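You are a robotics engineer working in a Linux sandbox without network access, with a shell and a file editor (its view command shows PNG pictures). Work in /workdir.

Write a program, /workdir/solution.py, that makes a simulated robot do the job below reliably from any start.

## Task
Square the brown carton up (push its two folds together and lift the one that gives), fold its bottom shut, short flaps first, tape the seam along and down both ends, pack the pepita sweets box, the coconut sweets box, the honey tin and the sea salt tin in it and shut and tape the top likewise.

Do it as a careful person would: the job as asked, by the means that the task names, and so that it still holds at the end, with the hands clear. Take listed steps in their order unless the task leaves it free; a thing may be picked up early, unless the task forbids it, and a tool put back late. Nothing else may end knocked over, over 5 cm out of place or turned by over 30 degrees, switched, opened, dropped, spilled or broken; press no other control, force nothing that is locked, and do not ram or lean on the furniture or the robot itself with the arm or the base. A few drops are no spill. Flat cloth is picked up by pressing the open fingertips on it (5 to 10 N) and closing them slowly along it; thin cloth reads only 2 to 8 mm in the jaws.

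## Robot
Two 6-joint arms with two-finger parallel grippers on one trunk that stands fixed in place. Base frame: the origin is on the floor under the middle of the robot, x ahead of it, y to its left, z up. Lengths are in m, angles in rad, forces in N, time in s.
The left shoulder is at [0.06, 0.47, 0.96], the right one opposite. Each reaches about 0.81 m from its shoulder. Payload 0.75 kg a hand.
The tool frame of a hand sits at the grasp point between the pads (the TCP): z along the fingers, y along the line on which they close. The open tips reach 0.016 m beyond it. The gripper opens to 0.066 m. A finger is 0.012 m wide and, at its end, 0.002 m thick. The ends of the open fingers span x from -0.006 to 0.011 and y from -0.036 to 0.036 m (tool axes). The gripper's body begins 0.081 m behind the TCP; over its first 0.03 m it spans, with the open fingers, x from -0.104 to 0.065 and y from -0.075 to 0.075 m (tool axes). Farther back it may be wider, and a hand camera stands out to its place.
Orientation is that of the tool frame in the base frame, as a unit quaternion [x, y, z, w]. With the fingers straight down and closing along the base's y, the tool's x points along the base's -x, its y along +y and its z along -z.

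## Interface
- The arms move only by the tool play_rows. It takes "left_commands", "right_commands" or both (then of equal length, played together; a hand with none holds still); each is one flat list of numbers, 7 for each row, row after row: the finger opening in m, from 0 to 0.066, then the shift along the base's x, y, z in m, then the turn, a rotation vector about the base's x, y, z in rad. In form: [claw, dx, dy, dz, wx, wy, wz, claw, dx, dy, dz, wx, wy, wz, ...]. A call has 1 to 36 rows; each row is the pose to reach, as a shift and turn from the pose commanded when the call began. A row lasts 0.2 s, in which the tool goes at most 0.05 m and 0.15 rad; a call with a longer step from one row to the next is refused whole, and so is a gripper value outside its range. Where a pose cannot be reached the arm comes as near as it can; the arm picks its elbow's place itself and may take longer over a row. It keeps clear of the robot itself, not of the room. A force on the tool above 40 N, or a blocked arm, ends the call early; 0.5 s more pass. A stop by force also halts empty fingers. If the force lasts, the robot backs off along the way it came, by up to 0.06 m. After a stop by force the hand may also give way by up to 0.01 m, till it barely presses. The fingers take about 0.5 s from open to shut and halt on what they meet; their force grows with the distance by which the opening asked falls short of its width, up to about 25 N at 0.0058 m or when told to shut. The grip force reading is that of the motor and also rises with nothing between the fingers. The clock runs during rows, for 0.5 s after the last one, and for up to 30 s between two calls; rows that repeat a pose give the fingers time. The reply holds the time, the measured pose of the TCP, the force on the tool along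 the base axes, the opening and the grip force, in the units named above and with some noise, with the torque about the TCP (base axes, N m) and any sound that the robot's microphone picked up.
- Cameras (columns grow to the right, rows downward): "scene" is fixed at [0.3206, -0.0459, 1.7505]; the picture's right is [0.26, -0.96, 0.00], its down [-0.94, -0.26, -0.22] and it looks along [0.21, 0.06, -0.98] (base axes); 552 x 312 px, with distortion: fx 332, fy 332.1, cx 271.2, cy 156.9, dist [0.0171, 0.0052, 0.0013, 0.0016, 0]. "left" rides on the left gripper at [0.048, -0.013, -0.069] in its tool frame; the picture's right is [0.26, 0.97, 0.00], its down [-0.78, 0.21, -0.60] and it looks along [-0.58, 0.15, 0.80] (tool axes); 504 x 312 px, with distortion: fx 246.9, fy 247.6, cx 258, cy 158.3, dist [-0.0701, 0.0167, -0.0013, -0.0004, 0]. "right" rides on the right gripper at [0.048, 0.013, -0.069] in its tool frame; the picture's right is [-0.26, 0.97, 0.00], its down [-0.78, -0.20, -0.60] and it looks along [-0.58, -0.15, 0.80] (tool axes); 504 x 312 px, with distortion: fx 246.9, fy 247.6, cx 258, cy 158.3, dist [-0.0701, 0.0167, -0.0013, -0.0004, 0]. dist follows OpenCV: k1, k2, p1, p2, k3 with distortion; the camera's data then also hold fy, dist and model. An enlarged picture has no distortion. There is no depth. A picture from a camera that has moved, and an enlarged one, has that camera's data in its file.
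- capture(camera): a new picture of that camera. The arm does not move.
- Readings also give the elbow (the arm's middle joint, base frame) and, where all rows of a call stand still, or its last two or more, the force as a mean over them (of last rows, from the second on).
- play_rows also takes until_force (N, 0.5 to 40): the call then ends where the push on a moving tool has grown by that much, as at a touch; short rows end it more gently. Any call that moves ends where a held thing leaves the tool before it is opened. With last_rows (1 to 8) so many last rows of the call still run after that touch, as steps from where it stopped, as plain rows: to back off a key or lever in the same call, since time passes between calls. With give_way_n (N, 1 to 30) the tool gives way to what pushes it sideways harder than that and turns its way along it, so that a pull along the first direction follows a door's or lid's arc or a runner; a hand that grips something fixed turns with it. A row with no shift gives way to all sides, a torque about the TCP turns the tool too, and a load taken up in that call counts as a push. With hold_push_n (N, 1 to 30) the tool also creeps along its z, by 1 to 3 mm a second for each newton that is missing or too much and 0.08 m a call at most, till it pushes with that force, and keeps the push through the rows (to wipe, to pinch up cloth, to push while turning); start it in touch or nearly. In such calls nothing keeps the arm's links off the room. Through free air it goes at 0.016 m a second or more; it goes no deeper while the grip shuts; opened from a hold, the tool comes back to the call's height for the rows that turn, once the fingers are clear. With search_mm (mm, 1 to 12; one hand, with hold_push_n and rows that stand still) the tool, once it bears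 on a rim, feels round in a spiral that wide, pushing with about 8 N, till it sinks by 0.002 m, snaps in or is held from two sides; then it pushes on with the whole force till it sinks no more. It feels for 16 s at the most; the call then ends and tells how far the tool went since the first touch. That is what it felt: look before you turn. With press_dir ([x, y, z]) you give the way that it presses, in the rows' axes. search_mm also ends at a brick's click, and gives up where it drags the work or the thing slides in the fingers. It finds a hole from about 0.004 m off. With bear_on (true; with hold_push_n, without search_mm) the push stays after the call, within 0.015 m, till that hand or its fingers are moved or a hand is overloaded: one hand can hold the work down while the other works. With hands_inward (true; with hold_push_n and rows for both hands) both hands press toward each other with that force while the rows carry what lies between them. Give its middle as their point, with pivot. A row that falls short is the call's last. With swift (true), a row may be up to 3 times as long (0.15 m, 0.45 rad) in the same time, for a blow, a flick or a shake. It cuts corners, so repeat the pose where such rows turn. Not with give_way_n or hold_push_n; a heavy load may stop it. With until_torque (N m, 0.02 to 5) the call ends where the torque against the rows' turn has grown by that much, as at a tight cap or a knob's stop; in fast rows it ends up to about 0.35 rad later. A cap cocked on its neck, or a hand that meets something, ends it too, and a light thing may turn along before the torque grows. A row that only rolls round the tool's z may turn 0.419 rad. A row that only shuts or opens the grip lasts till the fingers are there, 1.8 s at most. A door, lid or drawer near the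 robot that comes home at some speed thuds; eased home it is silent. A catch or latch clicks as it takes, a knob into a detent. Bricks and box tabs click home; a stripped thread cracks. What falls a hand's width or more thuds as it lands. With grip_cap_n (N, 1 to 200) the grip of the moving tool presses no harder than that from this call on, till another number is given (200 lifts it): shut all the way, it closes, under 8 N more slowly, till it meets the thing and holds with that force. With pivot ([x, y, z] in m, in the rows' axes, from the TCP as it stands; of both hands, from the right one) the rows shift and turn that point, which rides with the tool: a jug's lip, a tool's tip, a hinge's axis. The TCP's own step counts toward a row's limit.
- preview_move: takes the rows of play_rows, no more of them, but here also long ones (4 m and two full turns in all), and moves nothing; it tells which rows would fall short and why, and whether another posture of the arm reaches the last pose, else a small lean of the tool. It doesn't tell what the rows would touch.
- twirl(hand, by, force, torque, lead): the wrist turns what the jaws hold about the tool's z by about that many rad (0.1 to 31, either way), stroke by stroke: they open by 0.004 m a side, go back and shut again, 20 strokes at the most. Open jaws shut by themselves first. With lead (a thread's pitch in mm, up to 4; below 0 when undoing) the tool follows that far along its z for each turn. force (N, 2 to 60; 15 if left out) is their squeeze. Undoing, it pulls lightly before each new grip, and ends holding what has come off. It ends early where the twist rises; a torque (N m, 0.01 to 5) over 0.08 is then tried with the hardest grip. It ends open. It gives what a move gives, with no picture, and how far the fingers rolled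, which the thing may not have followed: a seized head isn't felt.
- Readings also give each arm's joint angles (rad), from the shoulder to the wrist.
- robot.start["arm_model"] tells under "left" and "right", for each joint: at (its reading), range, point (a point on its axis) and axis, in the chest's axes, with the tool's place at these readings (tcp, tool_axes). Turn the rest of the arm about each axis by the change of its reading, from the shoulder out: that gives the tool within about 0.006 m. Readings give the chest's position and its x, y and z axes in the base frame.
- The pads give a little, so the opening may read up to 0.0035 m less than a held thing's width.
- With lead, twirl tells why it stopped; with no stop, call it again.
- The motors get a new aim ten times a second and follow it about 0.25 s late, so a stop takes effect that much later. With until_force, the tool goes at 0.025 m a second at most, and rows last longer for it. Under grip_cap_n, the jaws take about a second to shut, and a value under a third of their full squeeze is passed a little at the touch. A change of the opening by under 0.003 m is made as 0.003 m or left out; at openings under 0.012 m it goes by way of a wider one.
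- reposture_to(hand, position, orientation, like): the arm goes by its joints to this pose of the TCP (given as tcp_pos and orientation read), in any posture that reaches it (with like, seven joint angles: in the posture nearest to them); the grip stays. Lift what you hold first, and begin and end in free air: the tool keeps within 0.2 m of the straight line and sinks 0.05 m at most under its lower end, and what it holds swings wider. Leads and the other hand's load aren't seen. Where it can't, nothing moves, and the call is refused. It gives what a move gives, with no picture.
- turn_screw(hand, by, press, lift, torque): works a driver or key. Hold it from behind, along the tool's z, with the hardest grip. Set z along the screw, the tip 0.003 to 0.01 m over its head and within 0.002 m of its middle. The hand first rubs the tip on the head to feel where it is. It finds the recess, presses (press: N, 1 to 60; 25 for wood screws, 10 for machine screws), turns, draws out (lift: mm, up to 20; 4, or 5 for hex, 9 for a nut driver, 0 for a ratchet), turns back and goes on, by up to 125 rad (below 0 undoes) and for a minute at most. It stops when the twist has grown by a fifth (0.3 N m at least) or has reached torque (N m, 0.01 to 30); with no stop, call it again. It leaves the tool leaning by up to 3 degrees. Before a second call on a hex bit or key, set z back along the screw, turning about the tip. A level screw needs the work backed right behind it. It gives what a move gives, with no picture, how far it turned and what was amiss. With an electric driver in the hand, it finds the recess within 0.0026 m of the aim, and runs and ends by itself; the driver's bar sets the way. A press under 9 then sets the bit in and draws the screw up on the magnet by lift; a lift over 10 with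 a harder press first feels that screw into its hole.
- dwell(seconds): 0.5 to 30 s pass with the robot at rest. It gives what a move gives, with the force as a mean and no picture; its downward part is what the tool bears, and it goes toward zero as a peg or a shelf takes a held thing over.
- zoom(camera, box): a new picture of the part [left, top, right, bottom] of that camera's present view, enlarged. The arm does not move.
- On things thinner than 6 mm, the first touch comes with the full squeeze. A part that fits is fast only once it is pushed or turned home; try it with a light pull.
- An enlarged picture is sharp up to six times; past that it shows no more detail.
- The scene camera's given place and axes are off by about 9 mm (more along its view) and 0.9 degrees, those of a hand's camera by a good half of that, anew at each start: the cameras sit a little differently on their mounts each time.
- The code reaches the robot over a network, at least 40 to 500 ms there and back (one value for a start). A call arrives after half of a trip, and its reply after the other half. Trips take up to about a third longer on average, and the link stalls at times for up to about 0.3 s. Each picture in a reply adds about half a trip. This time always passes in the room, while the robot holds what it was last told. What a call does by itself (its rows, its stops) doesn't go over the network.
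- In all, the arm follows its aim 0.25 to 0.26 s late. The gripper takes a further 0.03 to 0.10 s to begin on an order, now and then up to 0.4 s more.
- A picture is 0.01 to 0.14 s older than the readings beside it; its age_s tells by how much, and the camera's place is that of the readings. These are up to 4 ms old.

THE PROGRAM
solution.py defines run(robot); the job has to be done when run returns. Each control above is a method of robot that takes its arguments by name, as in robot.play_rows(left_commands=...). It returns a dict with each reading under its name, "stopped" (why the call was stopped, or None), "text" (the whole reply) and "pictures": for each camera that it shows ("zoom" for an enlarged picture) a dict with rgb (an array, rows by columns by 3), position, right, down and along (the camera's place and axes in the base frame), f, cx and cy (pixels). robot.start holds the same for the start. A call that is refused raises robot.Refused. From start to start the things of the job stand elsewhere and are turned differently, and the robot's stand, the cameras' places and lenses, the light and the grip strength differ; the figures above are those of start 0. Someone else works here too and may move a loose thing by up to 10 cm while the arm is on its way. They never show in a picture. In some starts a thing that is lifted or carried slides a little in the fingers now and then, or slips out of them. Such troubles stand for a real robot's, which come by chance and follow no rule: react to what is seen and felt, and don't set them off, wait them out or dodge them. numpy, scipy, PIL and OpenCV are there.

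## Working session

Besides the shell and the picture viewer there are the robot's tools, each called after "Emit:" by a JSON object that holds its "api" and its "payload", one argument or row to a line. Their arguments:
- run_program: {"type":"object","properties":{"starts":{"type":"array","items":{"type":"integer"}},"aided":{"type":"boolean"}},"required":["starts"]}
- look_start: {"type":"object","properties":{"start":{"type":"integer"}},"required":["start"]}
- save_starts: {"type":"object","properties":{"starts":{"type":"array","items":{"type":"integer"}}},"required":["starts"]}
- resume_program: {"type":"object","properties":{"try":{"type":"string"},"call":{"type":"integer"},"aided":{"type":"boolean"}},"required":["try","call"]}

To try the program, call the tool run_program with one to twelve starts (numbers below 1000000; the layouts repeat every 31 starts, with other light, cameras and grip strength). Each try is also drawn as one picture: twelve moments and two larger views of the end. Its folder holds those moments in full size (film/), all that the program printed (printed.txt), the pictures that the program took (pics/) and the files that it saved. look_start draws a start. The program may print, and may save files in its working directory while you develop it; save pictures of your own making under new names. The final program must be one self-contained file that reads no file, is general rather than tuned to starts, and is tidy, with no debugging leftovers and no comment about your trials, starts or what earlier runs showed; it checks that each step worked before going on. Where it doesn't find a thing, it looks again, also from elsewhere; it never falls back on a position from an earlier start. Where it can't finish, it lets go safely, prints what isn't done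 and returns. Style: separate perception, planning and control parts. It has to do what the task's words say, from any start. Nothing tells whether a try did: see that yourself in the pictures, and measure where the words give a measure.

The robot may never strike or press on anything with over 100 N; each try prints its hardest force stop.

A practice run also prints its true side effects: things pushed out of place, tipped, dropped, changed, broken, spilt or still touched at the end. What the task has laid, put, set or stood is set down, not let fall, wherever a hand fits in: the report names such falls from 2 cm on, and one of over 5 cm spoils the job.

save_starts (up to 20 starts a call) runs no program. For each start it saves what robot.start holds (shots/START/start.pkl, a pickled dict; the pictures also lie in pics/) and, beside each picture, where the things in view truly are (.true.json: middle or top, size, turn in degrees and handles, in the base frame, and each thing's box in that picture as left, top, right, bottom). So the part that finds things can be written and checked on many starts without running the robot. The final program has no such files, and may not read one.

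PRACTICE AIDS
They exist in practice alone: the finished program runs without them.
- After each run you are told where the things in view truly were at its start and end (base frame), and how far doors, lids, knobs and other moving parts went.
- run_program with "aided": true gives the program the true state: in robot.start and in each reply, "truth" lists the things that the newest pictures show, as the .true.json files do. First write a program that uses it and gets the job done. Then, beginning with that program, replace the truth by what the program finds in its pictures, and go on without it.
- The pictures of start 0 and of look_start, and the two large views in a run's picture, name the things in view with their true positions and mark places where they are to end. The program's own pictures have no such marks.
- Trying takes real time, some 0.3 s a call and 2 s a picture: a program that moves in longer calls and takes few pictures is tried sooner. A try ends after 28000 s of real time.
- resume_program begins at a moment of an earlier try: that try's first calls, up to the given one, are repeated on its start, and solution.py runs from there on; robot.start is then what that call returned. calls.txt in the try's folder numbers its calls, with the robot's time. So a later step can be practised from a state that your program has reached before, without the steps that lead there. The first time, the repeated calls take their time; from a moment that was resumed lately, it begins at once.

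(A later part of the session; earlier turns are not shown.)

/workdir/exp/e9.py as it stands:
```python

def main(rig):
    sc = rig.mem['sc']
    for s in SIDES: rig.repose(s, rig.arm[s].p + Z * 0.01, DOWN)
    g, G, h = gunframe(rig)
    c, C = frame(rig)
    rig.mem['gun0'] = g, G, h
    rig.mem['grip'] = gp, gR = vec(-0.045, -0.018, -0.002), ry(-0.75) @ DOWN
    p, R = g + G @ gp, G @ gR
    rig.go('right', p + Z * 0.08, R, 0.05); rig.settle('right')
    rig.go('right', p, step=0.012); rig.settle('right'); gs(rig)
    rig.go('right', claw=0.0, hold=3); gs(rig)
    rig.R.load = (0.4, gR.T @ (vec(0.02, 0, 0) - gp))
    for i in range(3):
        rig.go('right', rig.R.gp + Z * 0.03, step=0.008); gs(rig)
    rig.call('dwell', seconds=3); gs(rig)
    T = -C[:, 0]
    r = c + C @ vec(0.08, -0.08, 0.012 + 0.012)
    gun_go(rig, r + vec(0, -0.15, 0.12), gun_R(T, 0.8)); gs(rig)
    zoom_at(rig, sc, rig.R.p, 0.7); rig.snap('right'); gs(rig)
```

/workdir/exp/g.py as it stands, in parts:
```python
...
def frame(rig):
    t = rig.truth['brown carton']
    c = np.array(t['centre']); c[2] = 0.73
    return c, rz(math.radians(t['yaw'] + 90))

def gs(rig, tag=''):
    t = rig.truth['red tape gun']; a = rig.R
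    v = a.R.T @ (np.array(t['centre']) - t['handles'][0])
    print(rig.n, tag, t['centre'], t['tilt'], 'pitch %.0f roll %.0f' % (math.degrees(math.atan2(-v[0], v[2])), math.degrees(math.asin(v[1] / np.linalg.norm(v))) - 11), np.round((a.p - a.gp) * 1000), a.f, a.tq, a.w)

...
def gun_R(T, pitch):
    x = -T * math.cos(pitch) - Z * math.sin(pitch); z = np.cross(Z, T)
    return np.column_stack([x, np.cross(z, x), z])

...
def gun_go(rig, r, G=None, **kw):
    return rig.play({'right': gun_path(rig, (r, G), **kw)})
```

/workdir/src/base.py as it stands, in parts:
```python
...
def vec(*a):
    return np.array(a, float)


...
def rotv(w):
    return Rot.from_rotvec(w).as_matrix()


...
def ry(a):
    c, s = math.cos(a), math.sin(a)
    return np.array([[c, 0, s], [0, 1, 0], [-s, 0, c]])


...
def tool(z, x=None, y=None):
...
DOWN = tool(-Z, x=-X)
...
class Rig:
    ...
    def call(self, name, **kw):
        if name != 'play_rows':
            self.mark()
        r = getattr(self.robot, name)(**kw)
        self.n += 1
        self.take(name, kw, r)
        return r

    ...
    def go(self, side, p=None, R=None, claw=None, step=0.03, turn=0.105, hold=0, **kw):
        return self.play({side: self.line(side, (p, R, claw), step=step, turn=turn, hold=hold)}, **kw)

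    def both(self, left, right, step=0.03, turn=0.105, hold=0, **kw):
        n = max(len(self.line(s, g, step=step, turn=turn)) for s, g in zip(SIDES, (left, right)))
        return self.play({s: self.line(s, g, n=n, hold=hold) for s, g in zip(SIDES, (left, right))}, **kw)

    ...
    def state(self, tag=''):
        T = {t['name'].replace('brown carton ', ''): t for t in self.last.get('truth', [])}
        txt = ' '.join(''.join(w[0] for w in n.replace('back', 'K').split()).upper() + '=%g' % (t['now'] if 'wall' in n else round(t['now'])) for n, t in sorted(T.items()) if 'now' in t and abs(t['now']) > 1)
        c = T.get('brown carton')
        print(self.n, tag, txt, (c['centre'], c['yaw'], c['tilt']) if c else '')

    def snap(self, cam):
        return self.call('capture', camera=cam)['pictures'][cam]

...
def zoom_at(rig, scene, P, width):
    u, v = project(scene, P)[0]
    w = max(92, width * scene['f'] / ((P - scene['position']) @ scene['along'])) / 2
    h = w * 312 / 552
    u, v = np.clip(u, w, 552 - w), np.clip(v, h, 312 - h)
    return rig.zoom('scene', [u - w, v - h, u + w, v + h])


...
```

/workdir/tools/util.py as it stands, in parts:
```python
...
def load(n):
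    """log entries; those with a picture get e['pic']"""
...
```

Emit:
{"api": "run_program", "payload": {
  "starts": [3],
  "aided": true
}}

```text
start 3: the program crashed; ended at 2 s after 2 calls; force stops 0; side effects: none; picture: runs/018_start3/film.png
truly, at the start (base frame, m): brown carton middle [0.478, -0.071, 0.732], turned -83.0 degrees; pepita sweets box middle [0.519, 0.236, 0.753], turned 77.0 degrees; brown carton inside top [0.434, -0.077, 0.803], turned -83.0 degrees; coconut sweets box middle [0.63, 0.325, 0.758], turned 85.0 degrees; honey tin middle [0.614, 0.221, 0.759], turned 81.0 degrees; sea salt tin middle [0.535, 0.339, 0.759], turned 81.0 degrees; brown carton front bottom flap middle [0.392, -0.082, 0.732], turned to 0.0 degrees (shut 90.0, open 0.0); brown carton back bottom flap middle [0.409, -0.221, 0.741], turned to 0.0 degrees (shut 90.0, open 0.0); brown carton left bottom flap middle [0.392, -0.052, 0.738], turned to 0.0 degrees (shut 90.0, open 0.0); brown carton back wall middle [0.495, -0.21, 0.741], turned to 178.0 degrees (shut 90.0, open 0.0); brown carton left wall middle [0.474, -0.041, 0.738], turned to 2.0 degrees (shut 90.0, open 0.0); brown carton left top flap middle [0.556, -0.031, 0.738], turned to 0.0 degrees (shut 90.0, open 0.0); brown carton front top flap middle [0.564, -0.061, 0.732], turned to 0.0 degrees (shut 90.0, open 0.0); brown carton back top flap middle [0.581, -0.2, 0.741], turned to 0.0 degrees (shut 90.0, open 0.0); parts board middle [0.574, 0.278, 0.734], turned 81.0 degrees; red tape gun middle [0.572, -0.459, 0.759], turned 6.0 degrees
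truly, at the end (base frame, m): brown carton middle [0.478, -0.071, 0.732], turned -83.0 degrees; pepita sweets box middle [0.519, 0.236, 0.753], turned 77.0 degrees; brown carton inside top [0.434, -0.077, 0.803], turned -83.0 degrees; coconut sweets box middle [0.63, 0.325, 0.758], turned 85.0 degrees; honey tin middle [0.614, 0.221, 0.759], turned 81.0 degrees; sea salt tin middle [0.535, 0.339, 0.759], turned 81.0 degrees; brown carton front bottom flap middle [0.392, -0.082, 0.732], turned to 0.0 degrees (shut 90.0, open 0.0); brown carton back bottom flap middle [0.409, -0.221, 0.741], turned to 0.0 degrees (shut 90.0, open 0.0); brown carton left bottom flap middle [0.392, -0.052, 0.738], turned to 0.0 degrees (shut 90.0, open 0.0); brown carton back wall middle [0.495, -0.21, 0.741], turned to 178.0 degrees (shut 90.0, open 0.0); brown carton left wall middle [0.474, -0.041, 0.738], turned to 2.0 degrees (shut 90.0, open 0.0); brown carton left top flap middle [0.556, -0.031, 0.738], turned to 0.0 degrees (shut 90.0, open 0.0); brown carton front top flap middle [0.564, -0.061, 0.732], turned to 0.0 degrees (shut 90.0, open 0.0); brown carton back top flap middle [0.581, -0.2, 0.741], turned to 0.0 degrees (shut 90.0, open 0.0); parts board middle [0.574, 0.278, 0.734], turned 81.0 degrees; red tape gun middle [0.572, -0.459, 0.759], turned 6.0 degrees
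truly, parts that move: brown carton front bottom flap turns from 90 (shut) to 0 (open) degrees: 0 at the start, 0 to 0 on the way, 0 at the end; brown carton back bottom flap turns from 90 (shut) to 0 (open) degrees: 0 at the start, 0 to 0 on the way, 0 at the end; brown carton left bottom flap turns from 90 (shut) to 0 (open) degrees: 0 at the start, 0 to 0 on the way, 0 at the end; brown carton back wall turns from 90 (shut) to 0 (open) degrees: 178 at the start, 178 to 178 on the way, 178 at the end; brown carton left wall turns from 90 (shut) to 0 (open) degrees: 2 at the start, 2 to 2 on the way, 2 at the end; brown carton left top flap turns from 90 (shut) to 0 (open) degrees: 0 at the start, 0 to 0 on the way, 0 at the end; brown carton front top flap turns from 90 (shut) to 0 (open) degrees: 0 at the start, 0 to 0 on the way, 0 at the end; brown carton back top flap turns from 90 (shut) to 0 (open) degrees: 0 at the start, 0 to 0 on the way, 0 at the end
Traceback (most recent call last):
  File "solution.py", line 329, in run
    main(rig)
    ~~~~^^^^^
  File "solution.py", line 389, in main
    rig.go('right', p + Z * 0.08, R, 0.05); rig.settle('right')
    ~~~~~~^^^^^^^^^^^^^^^^^^^^^^^^^^^^^^^^
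  File "solution.py", line 243, in go
    return self.play({side: self.line(side, (p, R, claw), step=step, turn=turn, hold=hold)}, **kw)
           ~~~~~~~~~^^^^^^^^^^^^^^^^^^^^^^^^^^^^^^^^^^^^^^^^^^^^^^^^^^^^^^^^^^^^^^^^^^^^^^^^^^^^^^
  File "solution.py", line 215, in play
    p, R = a.aim(p, R)
           ~~~~~^^^^^^
  File "solution.py", line 146, in aim
    q = self.solve(p, R)
  File "solution.py", line 142, in solve
    raise ValueError('%s joint limit %s from %s' % (self.side, q, self.gq))
ValueError: right joint limit [ 0.0018  0.2837  2.1677  1.6317  0.0635 -1.7036] from [ 0.0814  0.2396  2.1588  0.0908  0.1007 -0.0945]
```

```bash
cd /workdir && tools/last 3 1
```

```text
runs/018_start3
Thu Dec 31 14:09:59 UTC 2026Traceback (most recent call last):
  File "/workdir/tools/mont.py", line 9, in <module>
    W=max(m.width for m in ims);H=max(m.height for m in ims)
ValueError: max() iterable argument is empty
```

View /tmp/a.png

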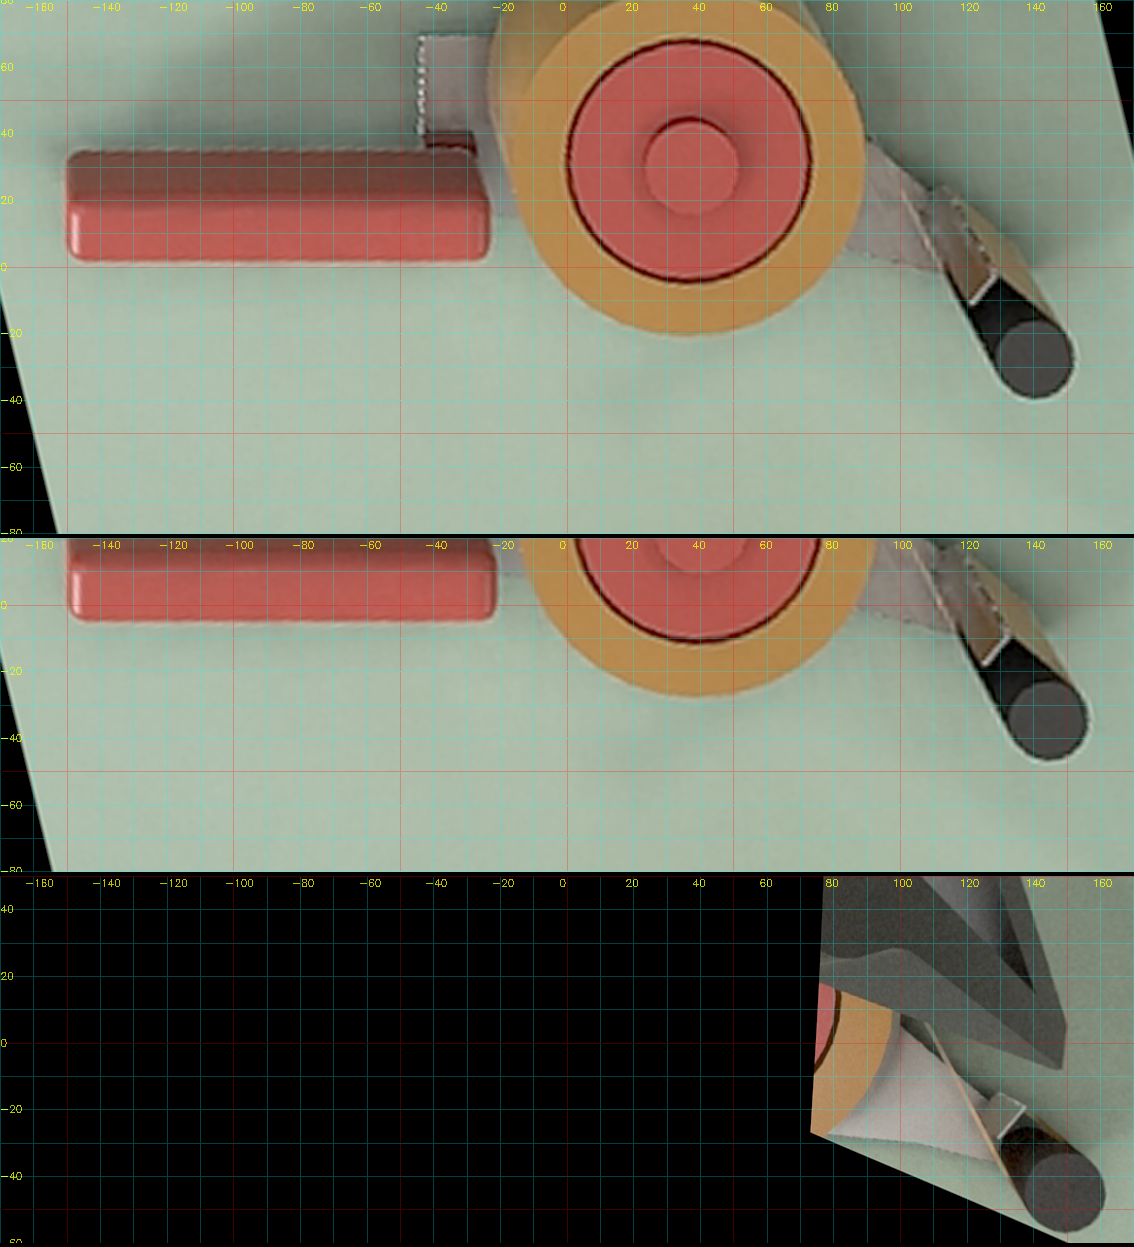

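```bash
cd /workdir && sed -i 's/ry(-0.75) @ DOWN/ry(-0.4) @ DOWN/' exp/e9.py && tools/mk exp/e9.py exp/g.py && tools/dry 3 2>&1 | tail -1
```

```text
dry ok: 16 calls, 27 s
```

Emit:
{"api": "run_program", "payload": {
  "starts": [3],
  "aided": true
}}

```text
start 3: the program ran to its end; ended at 24 s after 16 calls; force stops 0; side effects: pc gun is still touched; picture: runs/019_start3/film.png
truly, at the start (base frame, m): brown carton middle [0.478, -0.071, 0.732], turned -83.0 degrees; pepita sweets box middle [0.519, 0.236, 0.753], turned 77.0 degrees; brown carton inside top [0.434, -0.077, 0.803], turned -83.0 degrees; coconut sweets box middle [0.63, 0.325, 0.758], turned 85.0 degrees; honey tin middle [0.614, 0.221, 0.759], turned 81.0 degrees; sea salt tin middle [0.535, 0.339, 0.759], turned 81.0 degrees; brown carton front bottom flap middle [0.392, -0.082, 0.732], turned to 0.0 degrees (shut 90.0, open 0.0); brown carton back bottom flap middle [0.409, -0.221, 0.741], turned to 0.0 degrees (shut 90.0, open 0.0); brown carton left bottom flap middle [0.392, -0.052, 0.738], turned to 0.0 degrees (shut 90.0, open 0.0); brown carton back wall middle [0.495, -0.21, 0.741], turned to 178.0 degrees (shut 90.0, open 0.0); brown carton left wall middle [0.474, -0.041, 0.738], turned to 2.0 degrees (shut 90.0, open 0.0); brown carton left top flap middle [0.556, -0.031, 0.738], turned to 0.0 degrees (shut 90.0, open 0.0); brown carton front top flap middle [0.564, -0.061, 0.732], turned to 0.0 degrees (shut 90.0, open 0.0); brown carton back top flap middle [0.581, -0.2, 0.741], turned to 0.0 degrees (shut 90.0, open 0.0); parts board middle [0.574, 0.278, 0.734], turned 81.0 degrees; red tape gun middle [0.572, -0.459, 0.759], turned 6.0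 degrees
truly, at the end (base frame, m): brown carton middle [0.478, -0.071, 0.732], turned -83.0 degrees; pepita sweets box middle [0.519, 0.236, 0.753], turned 77.0 degrees; brown carton inside top [0.434, -0.077, 0.803], turned -83.0 degrees; coconut sweets box middle [0.63, 0.325, 0.758], turned 85.0 degrees; honey tin middle [0.614, 0.221, 0.759], turned 81.0 degrees; sea salt tin middle [0.535, 0.339, 0.759], turned 81.0 degrees; red tape gun middle [0.509, -0.291, 1.011], turned 28.0 degrees; brown carton back wall middle [0.495, -0.21, 0.741], turned to 178.0 degrees (shut 90.0, open 0.0); brown carton back bottom flap middle [0.409, -0.221, 0.741], turned to 0.0 degrees (shut 90.0, open 0.0); brown carton back top flap middle [0.581, -0.2, 0.741], turned to 0.0 degrees (shut 90.0, open 0.0); brown carton front bottom flap middle [0.392, -0.082, 0.732], turned to 0.0 degrees (shut 90.0, open 0.0); brown carton left bottom flap middle [0.392, -0.052, 0.738], turned to 0.0 degrees (shut 90.0, open 0.0); brown carton left wall middle [0.474, -0.041, 0.738], turned to 2.0 degrees (shut 90.0, open 0.0); brown carton front top flap middle [0.564, -0.061, 0.732], turned to 0.0 degrees (shut 90.0, open 0.0); brown carton left top flap middle [0.556, -0.031, 0.738], turned to 0.0 degrees (shut 90.0, open 0.0); parts board middle [0.574, 0.278, 0.734], turned 81.0 degrees
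truly, parts that move: brown carton front bottom flap turns from 90 (shut) to 0 (open) degrees: 0 at the start, 0 to 0 on the way, 0 at the end; brown carton back bottom flap turns from 90 (shut) to 0 (open) degrees: 0 at the start, 0 to 0 on the way, 0 at the end; brown carton left bottom flap turns from 90 (shut) to 0 (open) degrees: 0 at the start, 0 to 0 on the way, 0 at the end; brown carton back wall turns from 90 (shut) to 0 (open) degrees: 178 at the start, 178 to 178 on the way, 178 at the end; brown carton left wall turns from 90 (shut) to 0 (open) degrees: 2 at the start, 2 to 2 on the way, 2 at the end; brown carton left top flap turns from 90 (shut) to 0 (open) degrees: 0 at the start, 0 to 0 on the way, 0 at the end; brown carton front top flap turns from 90 (shut) to 0 (open) degrees: 0 at the start, 0 to 0 on the way, 0 at the end; brown carton back top flap turns from 90 (shut) to 0 (open) degrees: 0 at the start, 0 to 0 on the way, 0 at the end
8  [0.572, -0.459, 0.759] 0 pitch 67 roll 0 [ 1. -1. -1.] [ 1.5 -0.2 -1.8] [-0.02 -0.03 -0.01] 0.05
9  [0.572, -0.46, 0.759] 0 pitch 67 roll 1 [ 0. -1. -1.] [ 2.   0.2 -0.5] [-0.08 -0.03 -0.01] 0.0219
10  [0.569, -0.46, 0.784] 3 pitch 65 roll 0 [-3. -1. -5.] [ 2.1  0.2 -6. ] [-0.13  0.22 -0.02] 0.0219
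11  [0.571, -0.46, 0.812] 6 pitch 61 roll 1 [-2. -1. -4.] [ 1.1 -0.3 -6. ] [-0.16  0.23  0.01] 0.0219
12  [0.572, -0.46, 0.834] 16 pitch 52 roll 1 [-2. -1. -5.] [ 1.4  1.1 -6.5] [-0.1   0.24  0.  ] 0.0219
13  [0.573, -0.46, 0.835] 15 pitch 52 roll 0 [-2. -1. -4.] [ 1.   0.5 -5.6] [-0.1   0.23  0.02] 0.0219
14  [0.509, -0.291, 1.011] 100 pitch 52 roll 1 [ 0. -0. -3.] [ 2.6  0.  -4.1] [-0.13  0.24  0.  ] 0.0219
16  [0.509, -0.291, 1.011] 100 pitch 52 roll 1 [ 0. -0. -3.] [ 2.6  0.  -4.1] [-0.13  0.24  0.  ] 0.0219
```

```bash
cd /workdir && cat > exp/e10.py <<'EOF'

def extra(rig):
    t = rig.last.get('text', '')
    ks = [k for k in rig.last if not k.startswith(('left_', 'right_', 'chest')) and k not in ('t', 'text', 'pictures', 'stopped', 'truth')]
    if ks: print({k: rig.last[k] for k in ks})

def main(rig):
    sc = rig.mem['sc']
    c, C = frame(rig)
    rig.mem['grip'] = rig.mem['grip'][0], ry(-math.radians(90 - 52)) @ DOWN
    rig.R.load = (0.5, rig.R.load[1])
    RL = C @ tool(vec(0.3, -0.6, -0.77), x=-X)
    pl = c + C @ vec(0.0, 0.03, 0.04)
    rig.go('left', pl + Z * 0.1, RL, 0.03); rig.go('left', pl); rig.go('left', pl - Z * 0.032, step=0.006); print(rig.L.f)
    T = -C[:, 0]
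    r = c + C @ vec(0.09, -0.09, 0.012 + 0.012)
    gun_go(rig, r + Z * 0.03)
    for i in range(10):
        r0 = r + Z * (0.02 - 0.005 * i)
        gun_go(rig, r0); print(rig.R.f[2], end=' '); extra(rig)
        if rig.R.f[2] > -0.5: break
    gs(rig); rig.snap('left')
    for i in range(1, 5):
        gun_go(rig, r0 + T * 0.03 * i, step=0.008); gs(rig); extra(rig)
    rig.mem['r'] = r0 + T * 0.12
    zoom_at(rig, sc, r + T * 0.06, 0.4); rig.snap('left')
    gun_go(rig, r0 + T * 0.16 + Z * 0.05, step=0.008); gs(rig); extra(rig)
    zoom_at(rig, sc, r + T * 0.06, 0.4); rig.snap('left'); rig.snap('right')
    print([t for t in rig.last['truth'] if 'tape' in t['name']])
EOF
tools/mk exp/e10.py exp/g.py 19:16 && tools/dry 19:16 2>&1 | tail -1
```

```text
dry ok: 25 calls, 28 s
```

Emit:
{"api": "resume_program", "payload": {
  "try": "019_start3",
  "call": 16,
  "aided": true
}}

```text
start 3: the program ran to its end; ended at 47 s after 22 calls; force stops 0; side effects: pc carton left is still touched; pc gun is still touched; picture: runs/020_start3/film.png
truly, at the start (base frame, m): brown carton middle [0.478, -0.071, 0.732], turned -83.0 degrees; pepita sweets box middle [0.519, 0.236, 0.753], turned 77.0 degrees; brown carton inside top [0.434, -0.077, 0.803], turned -83.0 degrees; coconut sweets box middle [0.63, 0.325, 0.758], turned 85.0 degrees; honey tin middle [0.614, 0.221, 0.759], turned 81.0 degrees; sea salt tin middle [0.535, 0.339, 0.759], turned 81.0 degrees; brown carton front bottom flap middle [0.392, -0.082, 0.732], turned to 0.0 degrees (shut 90.0, open 0.0); brown carton back bottom flap middle [0.409, -0.221, 0.741], turned to 0.0 degrees (shut 90.0, open 0.0); brown carton left bottom flap middle [0.392, -0.052, 0.738], turned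 to 0.0 degrees (shut 90.0, open 0.0); brown carton back wall middle [0.495, -0.21, 0.741], turned to 178.0 degrees (shut 90.0, open 0.0); brown carton left wall middle [0.474, -0.041, 0.738], turned to 2.0 degrees (shut 90.0, open 0.0); brown carton left top flap middle [0.556, -0.031, 0.738], turned to 0.0 degrees (shut 90.0, open 0.0); brown carton front top flap middle [0.564, -0.061, 0.732], turned to 0.0 degrees (shut 90.0, open 0.0); brown carton back top flap middle [0.581, -0.2, 0.741], turned to 0.0 degrees (shut 90.0, open 0.0); parts board middle [0.574, 0.278, 0.734], turned 81.0 degrees; red tape gun middle [0.572, -0.459, 0.759], turned 6.0 degrees
truly, at the end (base frame, m): brown carton middle [0.487, -0.082, 0.732], turned -83.0 degrees; pepita sweets box middle [0.519, 0.236, 0.753], turned 77.0 degrees; brown carton inside top [0.443, -0.087, 0.803], turned -83.0 degrees; coconut sweets box middle [0.63, 0.325, 0.758], turned 85.0 degrees; honey tin middle [0.614, 0.221, 0.759], turned 81.0 degrees; sea salt tin middle [0.535, 0.339, 0.759], turned 81.0 degrees; brown carton left wall middle [0.484, -0.052, 0.738], turned to 2.0 degrees (shut 90.0, open 0.0); red tape gun middle [0.375, -0.217, 0.932], turned 27.0 degrees; brown carton left top flap middle [0.566, -0.043, 0.738], turned to 0.0 degrees (shut 90.0, open 0.0); brown carton front top flap middle [0.573, -0.072, 0.732], turned to 0.0 degrees (shut 90.0, open 0.0); brown carton left bottom flap middle [0.402, -0.061, 0.738], turned to 0.0 degrees (shut 90.0, open 0.0); brown carton front bottom flap middle [0.401, -0.092, 0.732], turned to 0.0 degrees (shut 90.0, open 0.0); brown carton back wall middle [0.503, -0.221, 0.741], turned to 178.0 degrees (shut 90.0, open 0.0); brown carton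 back top flap middle [0.589, -0.211, 0.74], turned to 0.5 degrees (shut 90.0, open 0.0); brown carton back bottom flap middle [0.417, -0.231, 0.741], turned to 0.0 degrees (shut 90.0, open 0.0); parts board middle [0.574, 0.278, 0.734], turned 81.0 degrees
truly, parts that move: brown carton front bottom flap turns from 90 (shut) to 0 (open) degrees: 0 at the start, 0 to 0 on the way, 0 at the end; brown carton back bottom flap turns from 90 (shut) to 0 (open) degrees: 0 at the start, 0 to 0 on the way, 0 at the end; brown carton left bottom flap turns from 90 (shut) to 0 (open) degrees: 0 at the start, 0 to 0 on the way, 0 at the end; brown carton back wall turns from 90 (shut) to 0 (open) degrees: 178 at the start, 178 to 178 on the way, 178 at the end; brown carton left wall turns from 90 (shut) to 0 (open) degrees: 2 at the start, 2 to 2 on the way, 2 at the end; brown carton left top flap turns from 90 (shut) to 0 (open) degrees: 0 at the start, 0 to 0 on the way, 0 at the end; brown carton front top flap turns from 90 (shut) to 0 (open) degrees: 0 at the start, 0 to 0 on the way, 0 at the end; brown carton back top flap turns from 90 (shut) to 0 (open) degrees: 0 at the start, 0 to 0.6 on the way, 0.5 at the end
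[-5.1  5.4 14.1]
-3.7 {"right joints allow a turn about the tool's z of": [2.967, -2.967]}
-2.9 {"right joints allow a turn about the tool's z of": [2.967, -2.967]}
-3.5 {"right joints allow a turn about the tool's z of": [2.967, -2.967]}
-3.1 {"right joints allow a turn about the tool's z of": [3.142, -2.967]}
-3.2 {"right joints allow a turn about the tool's z of": [3.142, -2.967]}
-1.9 {"right joints allow a turn about the tool's z of": [3.142, -2.967]}
-0.4 {"right joints allow a turn about the tool's z of": [3.142, -2.967]}
27  [0.533, -0.198, 0.887] 101 pitch 52 roll 1 [-1.  0.  4.] [ 0.   0.6 -0.4] [ 0.   -0.06 -0.04] 0.0219
29  [0.507, -0.201, 0.887] 101 pitch 52 roll 1 [2. 0. 4.] [ 2.9  0.9 -2.3] [ 0.   -0.13 -0.03] 0.0219
{"right joints allow a turn about the tool's z of": [3.142, -2.793]}
30  [0.479, -0.205, 0.887] 101 pitch 53 roll 1 [4. 0. 3.] [ 2.1  0.1 -1.3] [ 0.05 -0.16  0.  ] 0.0219
{"right joints allow a turn about the tool's z of": [3.316, -2.793]}
31  [0.448, -0.208, 0.887] 101 pitch 52 roll 1 [2. 1. 3.] [ 2.2  0.8 -1.8] [ 0.01 -0.13  0.02] 0.0219
{"right joints allow a turn about the tool's z of": [3.316, -2.618]}
32  [0.417, -0.212, 0.887] 101 pitch 53 roll 2 [0. 1. 2.] [ 1.4  0.6 -2.9] [-0.02 -0.07 -0.04] 0.0219
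{"right joints allow a turn about the tool's z of": [3.316, -2.618]}
35  [0.375, -0.217, 0.932] 101 pitch 52 roll 2 [ 0. -1. -1.] [ 2.7  0.9 -5.8] [-0.02  0.25  0.03] 0.0219
{"right joints allow a turn about the tool's z of": [3.142, -2.793]}
[{'name': 'red tape gun', 'centre': [0.375, -0.217, 0.932], 'size': [0.307, 0.125, 0.058], 'yaw': 27.0, 'tilt': 101, 'foot_top_z': [0.778, 1.085], 'handles': [[0.302, -0.25, 0.982]]}]
```

```bash
cd /workdir && tools/last 3 1
```

```text
runs/020_start3
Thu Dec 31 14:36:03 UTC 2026
```

View /tmp/a.png

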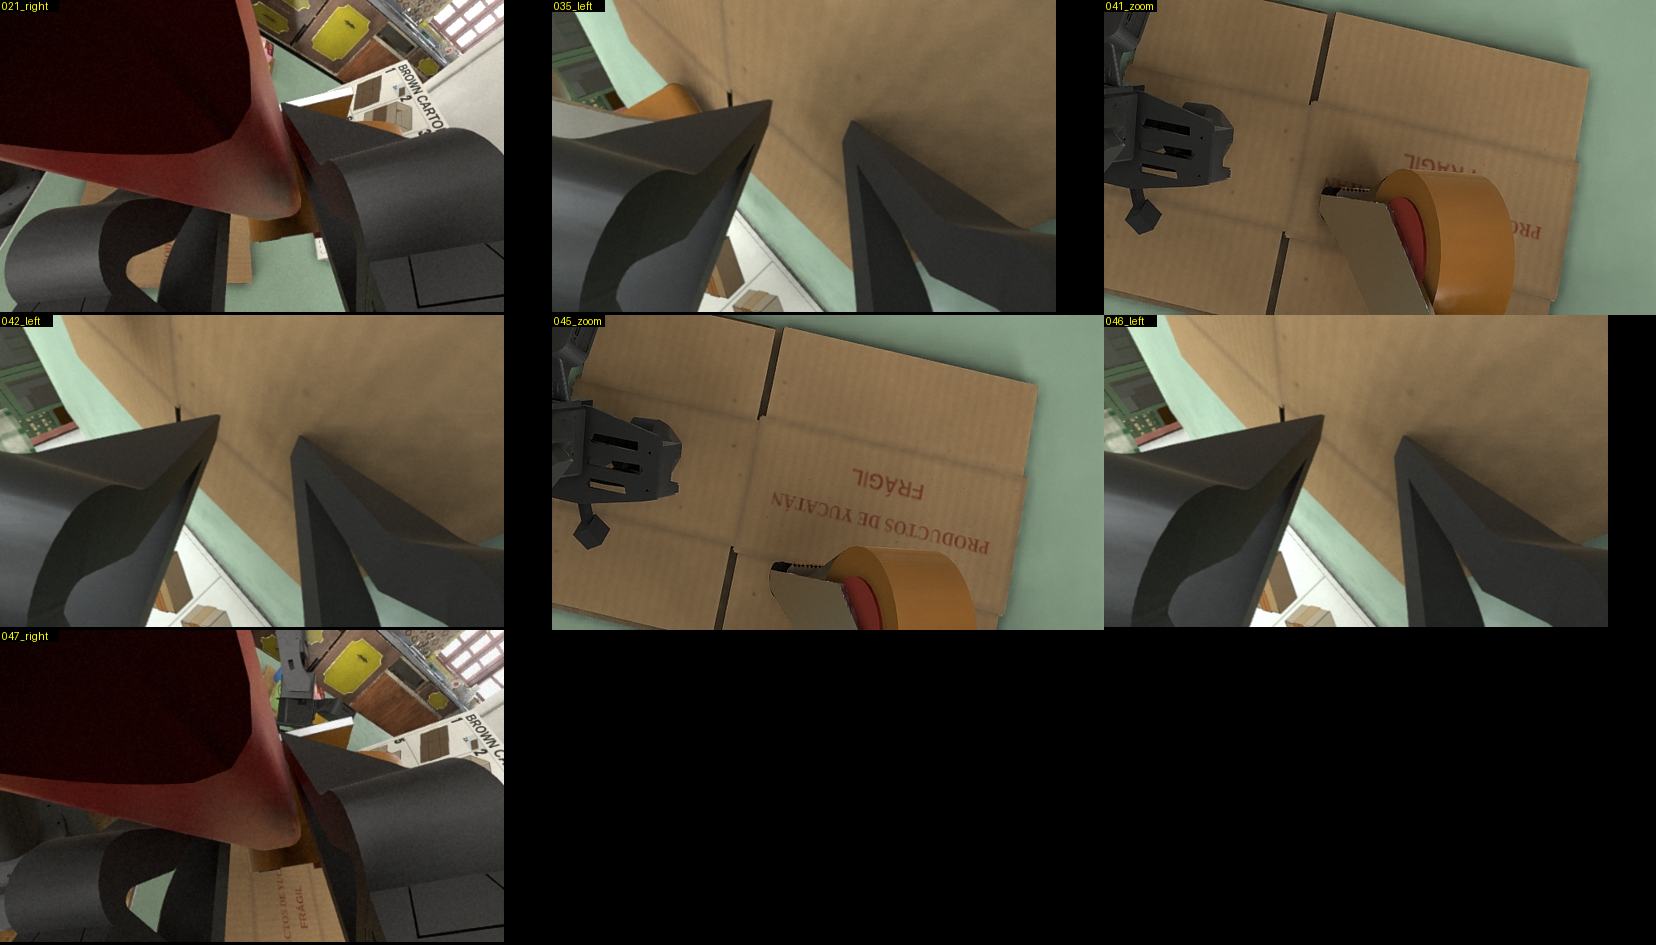

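```bash
cd /workdir && cat > exp/e10.py <<'EOF'

def extra(rig):
    ks = [k for k in rig.last if not k.startswith(('left', 'right', 'chest')) and k not in ('t', 'text', 'pictures', 'stopped', 'truth')]
    if ks: print({k: rig.last[k] for k in ks})

def main(rig):
    sc = rig.mem['sc']
    c, C = frame(rig)
    T = -C[:, 0]
    r = c + C @ vec(0.045, -0.07, 0.012 + 0.012)
    gun_go(rig, r + Z * 0.03, gun_R(T, 0.8))
    for i in range(12):
        r0 = r + Z * (0.005 - 0.005 * i)
        gun_go(rig, r0); print(rig.R.f[2], end=' '); extra(rig)
        if rig.R.f[2] > 2.5: break
    gs(rig)
    for i in range(1, 4):
        gun_go(rig, r0 + T * 0.03 * i, step=0.008); gs(rig); extra(rig)
    rig.mem['r'] = r0 + T * 0.09
    zoom_at(rig, sc, r + T * 0.06, 0.4)
    gun_go(rig, r0 + T * 0.14 + Z * 0.06, step=0.008); gs(rig); extra(rig)
    zoom_at(rig, sc, r + T * 0.06, 0.4); rig.snap('right')
    print([t for t in rig.last['truth'] if 'tape' in t['name']])
EOF
tools/mk exp/e10.py exp/g.py 20:38 && tools/dry 20:38 2>&1 | tail -1
```

```text
dry ok: 20 calls, 20 s
```

Emit:
{"api": "resume_program", "payload": {
  "try": "020_start3",
  "call": 38,
  "aided": true
}}

```text
start 3: the program ran to its end; ended at 61 s after 14 calls; force stops 0; side effects: pc carton left is still touched; pc gun is still touched; picture: runs/021_start3/film.png
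truly, at the start (base frame, m): brown carton middle [0.478, -0.071, 0.732], turned -83.0 degrees; pepita sweets box middle [0.519, 0.236, 0.753], turned 77.0 degrees; brown carton inside top [0.434, -0.077, 0.803], turned -83.0 degrees; coconut sweets box middle [0.63, 0.325, 0.758], turned 85.0 degrees; honey tin middle [0.614, 0.221, 0.759], turned 81.0 degrees; sea salt tin middle [0.535, 0.339, 0.759], turned 81.0 degrees; brown carton front bottom flap middle [0.392, -0.082, 0.732], turned to 0.0 degrees (shut 90.0, open 0.0); brown carton back bottom flap middle [0.409, -0.221, 0.741], turned to 0.0 degrees (shut 90.0, open 0.0); brown carton left bottom flap middle [0.392, -0.052, 0.738], turned to 0.0 degrees (shut 90.0, open 0.0); brown carton back wall middle [0.495, -0.21, 0.741], turned to 178.0 degrees (shut 90.0, open 0.0); brown carton left wall middle [0.474, -0.041, 0.738], turned to 2.0 degrees (shut 90.0, open 0.0); brown carton left top flap middle [0.556, -0.031, 0.738], turned to 0.0 degrees (shut 90.0, open 0.0); brown carton front top flap middle [0.564, -0.061, 0.732], turned to 0.0 degrees (shut 90.0, open 0.0); brown carton back top flap middle [0.581, -0.2, 0.741], turned to 0.0 degrees (shut 90.0, open 0.0); parts board middle [0.574, 0.278, 0.734], turned 81.0 degrees; red tape gun middle [0.572, -0.459, 0.759], turned 6.0 degrees
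truly, at the end (base frame, m): brown carton middle [0.487, -0.082, 0.732], turned -83.0 degrees; pepita sweets box middle [0.519, 0.236, 0.753], turned 77.0 degrees; brown carton inside top [0.443, -0.087, 0.803], turned -83.0 degrees; coconut sweets box middle [0.63, 0.325, 0.758], turned 85.0 degrees; honey tin middle [0.614, 0.221, 0.759], turned 81.0 degrees; sea salt tin middle [0.535, 0.339, 0.759], turned 81.0 degrees; brown carton left wall middle [0.484, -0.052, 0.738], turned to 2.0 degrees (shut 90.0, open 0.0); red tape gun middle [0.348, -0.176, 0.932], turned 6.0 degrees; brown carton left top flap middle [0.566, -0.043, 0.738], turned to 0.0 degrees (shut 90.0, open 0.0); brown carton front top flap middle [0.573, -0.072, 0.732], turned to 0.0 degrees (shut 90.0, open 0.0); brown carton left bottom flap middle [0.402, -0.062, 0.738], turned to 0.0 degrees (shut 90.0, open 0.0); brown carton front bottom flap middle [0.402, -0.092, 0.732], turned to 0.0 degrees (shut 90.0, open 0.0); brown carton back wall middle [0.503, -0.221, 0.741], turned to 178.0 degrees (shut 90.0, open 0.0); brown carton back top flap middle [0.589, -0.211, 0.74], turned to 0.5 degrees (shut 90.0, open 0.0); brown carton back bottom flap middle [0.418, -0.231, 0.741], turned to 0.0 degrees (shut 90.0, open 0.0); parts board middle [0.574, 0.278, 0.734], turned 81.0 degrees
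truly, parts that move: brown carton front bottom flap turns from 90 (shut) to 0 (open) degrees: 0 at the start, 0 to 0 on the way, 0 at the end; brown carton back bottom flap turns from 90 (shut) to 0 (open) degrees: 0 at the start, 0 to 0 on the way, 0 at the end; brown carton left bottom flap turns from 90 (shut) to 0 (open) degrees: 0 at the start, 0 to 0 on the way, 0 at the end; brown carton back wall turns from 90 (shut) to 0 (open) degrees: 178 at the start, 178 to 178 on the way, 178 at the end; brown carton left wall turns from 90 (shut) to 0 (open) degrees: 2 at the start, 2 to 2 on the way, 2 at the end; brown carton left top flap turns from 90 (shut) to 0 (open) degrees: 0 at the start, 0 to 0 on the way, 0 at the end; brown carton front top flap turns from 90 (shut) to 0 (open) degrees: 0 at the start, 0 to 0 on the way, 0 at the end; brown carton back top flap turns from 90 (shut) to 0 (open) degrees: 0 at the start, 0 to 0.6 on the way, 0.5 at the end
-3.1 -2.6 -3.2 -1.3 1.6 2.8 45  [0.489, -0.155, 0.887] 90 pitch 52 roll 1 [1. 3. 9.] [-0.1  0.   2.8] [-0.09 -0.36 -0.03] 0.0219
46  [0.463, -0.16, 0.886] 90 pitch 53 roll 2 [3. 1. 8.] [ 1.2  2.  -0.5] [-0.06 -0.41  0.02] 0.0219
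47  [0.433, -0.163, 0.886] 90 pitch 53 roll 2 [3. 2. 8.] [2.  0.9 0. ] [ 0.06 -0.43  0.04] 0.0219
48  [0.403, -0.168, 0.886] 90 pitch 53 roll 1 [3. 1. 8.] [1.7 1.7 0.3] [ 0.06 -0.32  0.02] 0.0219
50  [0.348, -0.176, 0.933] 90 pitch 53 roll 1 [-0. -2. -3.] [ 1.9  0.6 -6.2] [0.06 0.23 0.02] 0.0219
[{'name': 'red tape gun', 'centre': [0.348, -0.176, 0.932], 'size': [0.307, 0.125, 0.058], 'yaw': 6.0, 'tilt': 89, 'foot_top_z': [0.78, 1.085], 'handles': [[0.269, -0.184, 0.985]]}]
```

```bash
cd /workdir && tools/last 3 1 3
```

```text
runs/021_start3
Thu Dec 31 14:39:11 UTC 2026
```

View /tmp/a.png

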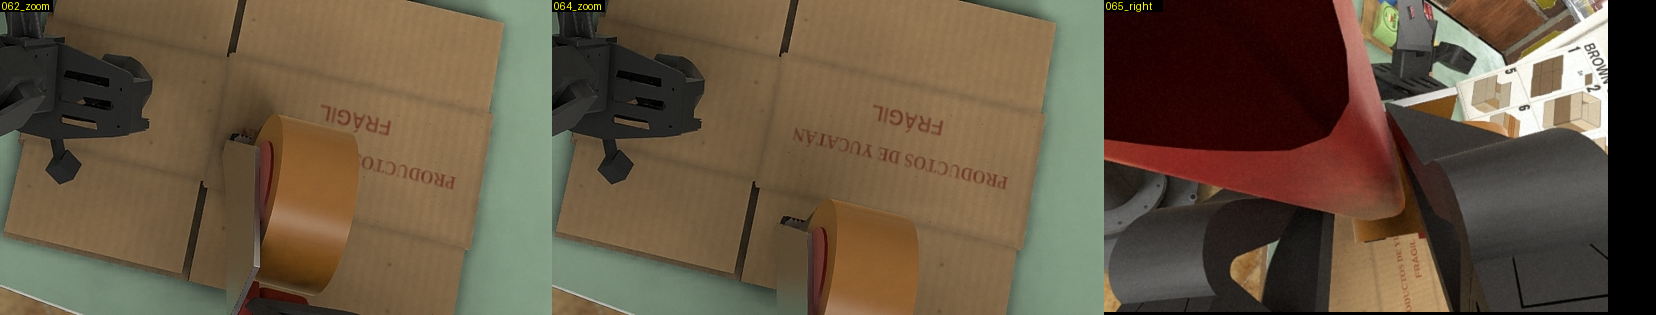

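```bash
cd /workdir && cat > exp/e10.py <<'EOF'

def extra(rig):
    ks = [k for k in rig.last if not k.startswith(('left', 'right', 'chest')) and k not in ('t', 'text', 'pictures', 'stopped', 'truth')]
    if ks: print({k: rig.last[k] for k in ks})

def main(rig):
    sc = rig.mem['sc']
    c, C = frame(rig)
    T = -C[:, 0]
    rig.go('left', rig.L.gp + Z * 0.03); rig.go('left', rig.L.gp + C @ vec(0.0, 0.052, 0)); rig.go('left', rig.L.gp - Z * 0.03, step=0.008)
    for y, pitch, F in ((-0.13, 0.35, 2), (-0.06, 1.3, 8), (0.025, 0.8, 6)):
        r = c + C @ vec(0.04, y, 0.012 + 0.012)
        gun_go(rig, r + Z * 0.04, gun_R(T, pitch))
        for i in range(12):
            r0 = r + Z * (-0.01 - 0.008 * i)
            gun_go(rig, r0); extra(rig)
            if rig.R.f[2] > F: break
        rig.call('dwell', seconds=1.5); gs(rig)
        gun_go(rig, r0 + T * 0.08, step=0.008); gs(rig); extra(rig)
        gun_go(rig, r + T * 0.12 + Z * 0.04, step=0.012); gs(rig); extra(rig)
        zoom_at(rig, sc, r + T * 0.06, 0.4)
    print(rig.log[-2]['text'][-600:])
EOF
tools/mk exp/e10.py exp/g.py 21:52 && tools/dry 21:52 2>&1 | tail -1
```

```text
dry ok: 54 calls, 60 s
```

Emit:
{"api": "resume_program", "payload": {
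  "try": "021_start3",
  "call": 52,
  "aided": true
}}

```text
start 3: the program ran to its end; ended at 103 s after 29 calls; force stops 0; side effects: pc carton left is still touched; pc gun is still touched; picture: runs/022_start3/film.png
truly, at the start (base frame, m): brown carton middle [0.478, -0.071, 0.732], turned -83.0 degrees; pepita sweets box middle [0.519, 0.236, 0.753], turned 77.0 degrees; brown carton inside top [0.434, -0.077, 0.803], turned -83.0 degrees; coconut sweets box middle [0.63, 0.325, 0.758], turned 85.0 degrees; honey tin middle [0.614, 0.221, 0.759], turned 81.0 degrees; sea salt tin middle [0.535, 0.339, 0.759], turned 81.0 degrees; brown carton front bottom flap middle [0.392, -0.082, 0.732], turned to 0.0 degrees (shut 90.0, open 0.0); brown carton back bottom flap middle [0.409, -0.221, 0.741], turned to 0.0 degrees (shut 90.0, open 0.0); brown carton left bottom flap middle [0.392, -0.052, 0.738], turned to 0.0 degrees (shut 90.0, open 0.0); brown carton back wall middle [0.495, -0.21, 0.741], turned to 178.0 degrees (shut 90.0, open 0.0); brown carton left wall middle [0.474, -0.041, 0.738], turned to 2.0 degrees (shut 90.0, open 0.0); brown carton left top flap middle [0.556, -0.031, 0.738], turned to 0.0 degrees (shut 90.0, open 0.0); brown carton front top flap middle [0.564, -0.061, 0.732], turned to 0.0 degrees (shut 90.0, open 0.0); brown carton back top flap middle [0.581, -0.2, 0.741], turned to 0.0 degrees (shut 90.0, open 0.0); parts board middle [0.574, 0.278, 0.734], turned 81.0 degrees; red tape gun middle [0.572, -0.459, 0.759], turned 6.0 degrees
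truly, at the end (base frame, m): brown carton middle [0.488, -0.085, 0.732], turned -83.0 degrees; pepita sweets box middle [0.519, 0.236, 0.753], turned 77.0 degrees; coconut sweets box middle [0.63, 0.325, 0.758], turned 85.0 degrees; honey tin middle [0.614, 0.221, 0.759], turned 81.0 degrees; sea salt tin middle [0.535, 0.339, 0.759], turned 81.0 degrees; brown carton left wall middle [0.484, -0.055, 0.738], turned to 2.0 degrees (shut 90.0, open 0.0); red tape gun middle [0.352, -0.08, 0.933], turned 3.0 degrees; brown carton left top flap middle [0.566, -0.046, 0.738], turned to 0.2 degrees (shut 90.0, open 0.0); brown carton left bottom flap middle [0.402, -0.065, 0.738], turned to 0.0 degrees (shut 90.0, open 0.0); brown carton front top flap middle [0.573, -0.075, 0.732], turned to 0.0 degrees (shut 90.0, open 0.0); brown carton front bottom flap middle [0.402, -0.095, 0.732], turned to 0.0 degrees (shut 90.0, open 0.0); brown carton back wall middle [0.504, -0.224, 0.741], turned to 178.0 degrees (shut 90.0, open 0.0); brown carton back top flap middle [0.59, -0.214, 0.74], turned to 0.5 degrees (shut 90.0, open 0.0); brown carton back bottom flap middle [0.418, -0.234, 0.741], turned to 0.0 degrees (shut 90.0, open 0.0); parts board middle [0.574, 0.278, 0.734], turned 81.0 degrees; carton leaflet middle [0.859, -0.019, 0.863], turned -87.0 degrees
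truly, parts that move: brown carton front bottom flap turns from 90 (shut) to 0 (open) degrees: 0 at the start, 0 to 0 on the way, 0 at the end; brown carton back bottom flap turns from 90 (shut) to 0 (open) degrees: 0 at the start, 0 to 0 on the way, 0 at the end; brown carton left bottom flap turns from 90 (shut) to 0 (open) degrees: 0 at the start, 0 to 0 on the way, 0 at the end; brown carton back wall turns from 90 (shut) to 0 (open) degrees: 178 at the start, 178 to 178 on the way, 178 at the end; brown carton left wall turns from 90 (shut) to 0 (open) degrees: 2 at the start, 2 to 2 on the way, 2 at the end; brown carton left top flap turns from 90 (shut) to 0 (open) degrees: 0 at the start, 0 to 0.3 on the way, 0.2 at the end; brown carton front top flap turns from 90 (shut) to 0 (open) degrees: 0 at the start, 0 to 0 on the way, 0 at the end; brown carton back top flap turns from 90 (shut) to 0 (open) degrees: 0 at the start, 0 to 0.5 on the way, 0.5 at the end
61  [0.446, -0.23, 0.836] 90 pitch 56 roll 3 [5. 0. 8.] [-1.  -0.7  2.4] [ 0.07 -0.6   0.  ] 0.0219
62  [0.367, -0.24, 0.834] 90 pitch 56 roll 5 [4. 1. 5.] [ 1.3 -0.1  2.6] [ 0.11 -0.85  0.08] 0.0219
63  [0.321, -0.245, 0.898] 90 pitch 54 roll 3 [-2. -1. -1.] [ 1.4 -0.8 -7.3] [0.02 0.28 0.  ] 0.0219
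69  [0.556, -0.137, 0.904] 90 pitch 53 roll 0 [ 6.  3. 24.] [-0.4 -1.1 10.6] [-0.03 -0.08  0.02] 0.0219
70  [0.48, -0.147, 0.904] 90 pitch 53 roll 1 [ 7.  2. 23.] [2.1 1.1 8.6] [ 0.17 -0.5   0.05] 0.0219
71  [0.43, -0.157, 0.942] 88 pitch 53 roll 0 [ 1. -2. -3.] [ 2.   1.  -5.6] [ 0.03  0.16 -0.04] 0.0219
78  [0.471, -0.058, 0.881] 88 pitch 55 roll 3 [-2.  7. 15.] [-1.1 -0.5  5.5] [ 0.04 -0.73  0.04] 0.0219
79  [0.4, -0.072, 0.881] 88 pitch 55 roll 3 [ 4.  3. 13.] [2.  1.1 1.4] [ 0.   -0.64  0.04] 0.0219
80  [0.352, -0.079, 0.933] 88 pitch 55 roll 2 [-1.  0. -3.] [ 0.4  0.9 -5.1] [0.06 0.27 0.04] 0.0219
force: 0.0
left_joint angles: [0.801, 0.874, 0.0, 1.431, 0.974, 0.133, 0.106]
left_elbow: [0.247, 0.277, 1.107]
right_tcp_pos: [0.2974, -0.0776, 0.9471]
right_orientation: [0.43, 0.734, 0.52, -0.081]
right_wrist_force: [0.4, 0.9, -5.1]
right_ft_torque: [0.06, 0.27, 0.04]
right_grip_width: 0.0219
right_grip_force: 33.3
right_joint angles: [0.922, 0.066, 0.0, 2.323, 2.499, 0.417, -0.412]
right_elbow: [0.1079, -0.407, 1.255]
right joints allow a turn about the tool's z of: [3.491, -2.618]
chest position: [-0.0002, 0.0, 0.9599]
chest axes: [[1.0, 0.0, 0.0002], [0.0, 1.0, 0.0], [-0.0002, 0.0, 1.0]]
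```

```bash
cd /workdir && tools/last 3 1 3
```

```text
runs/022_start3
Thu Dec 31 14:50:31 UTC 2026
```

View /tmp/a.png

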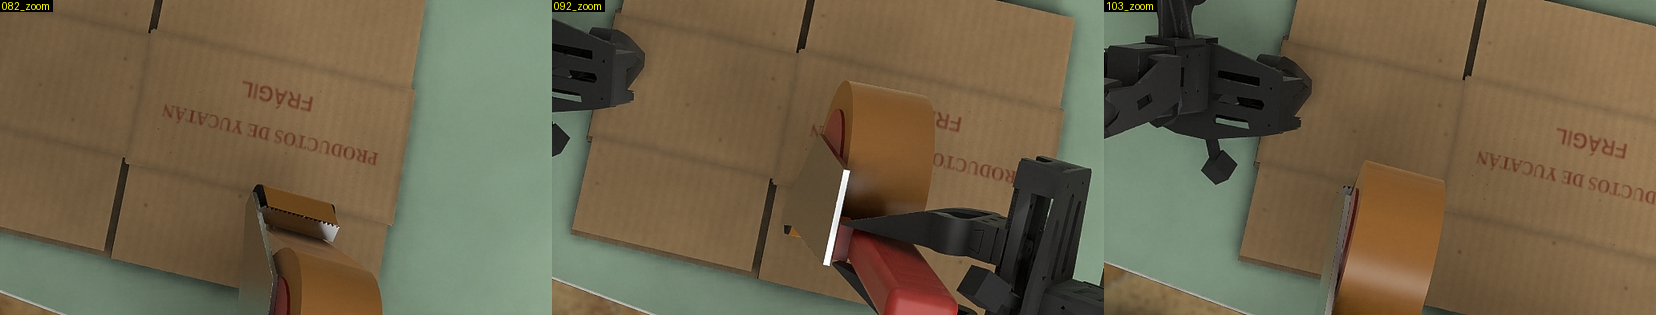

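```bash
cd /workdir
cat > exp/e11.py <<'EOF'

def main(rig):
    sc = rig.mem['sc']
    c, C = frame(rig)
    pl, RL, pr = rig.L.gp.copy(), rig.L.gR, rig.R.gp.copy()
    def at(a, press=0):
        t = math.radians(a)
        rig.both((pl + C @ vec(0, math.cos(t) - 1, math.sin(t)) * 0.2, rotv(C[:, 0] * -min(t, 0.3)) @ RL), (pr + C @ vec(0, -0.012, 0),), step=0.012)
        print(rig.L.f, rig.R.f, end=' '); rig.state(a)
    for a in (10, 20, 30, 40, 50): at(a)
    zoom_at(rig, sc, c, 0.7)
    rig.call('dwell', seconds=3); print(rig.L.f, rig.R.f)
    for a in (40, 30, 20, 10, 0): at(a)
    for i in range(3):
        rig.go('right', rig.R.gp - rig.R.gR[:, 2] * 0.015, step=0.008); print(rig.R.f, end=' '); rig.state()
    rig.go('left', rig.L.gp - rig.L.gR[:, 2] * 0.03, step=0.008); rig.state()
    rig.call('dwell', seconds=5); rig.state()
    zoom_at(rig, sc, c, 0.7)
EOF
tools/mk exp/e11.py exp/g.py 14:44 && tools/dry 14:44 2>&1 | tail -1
```

```text
dry ok: 18 calls, 25 s
```

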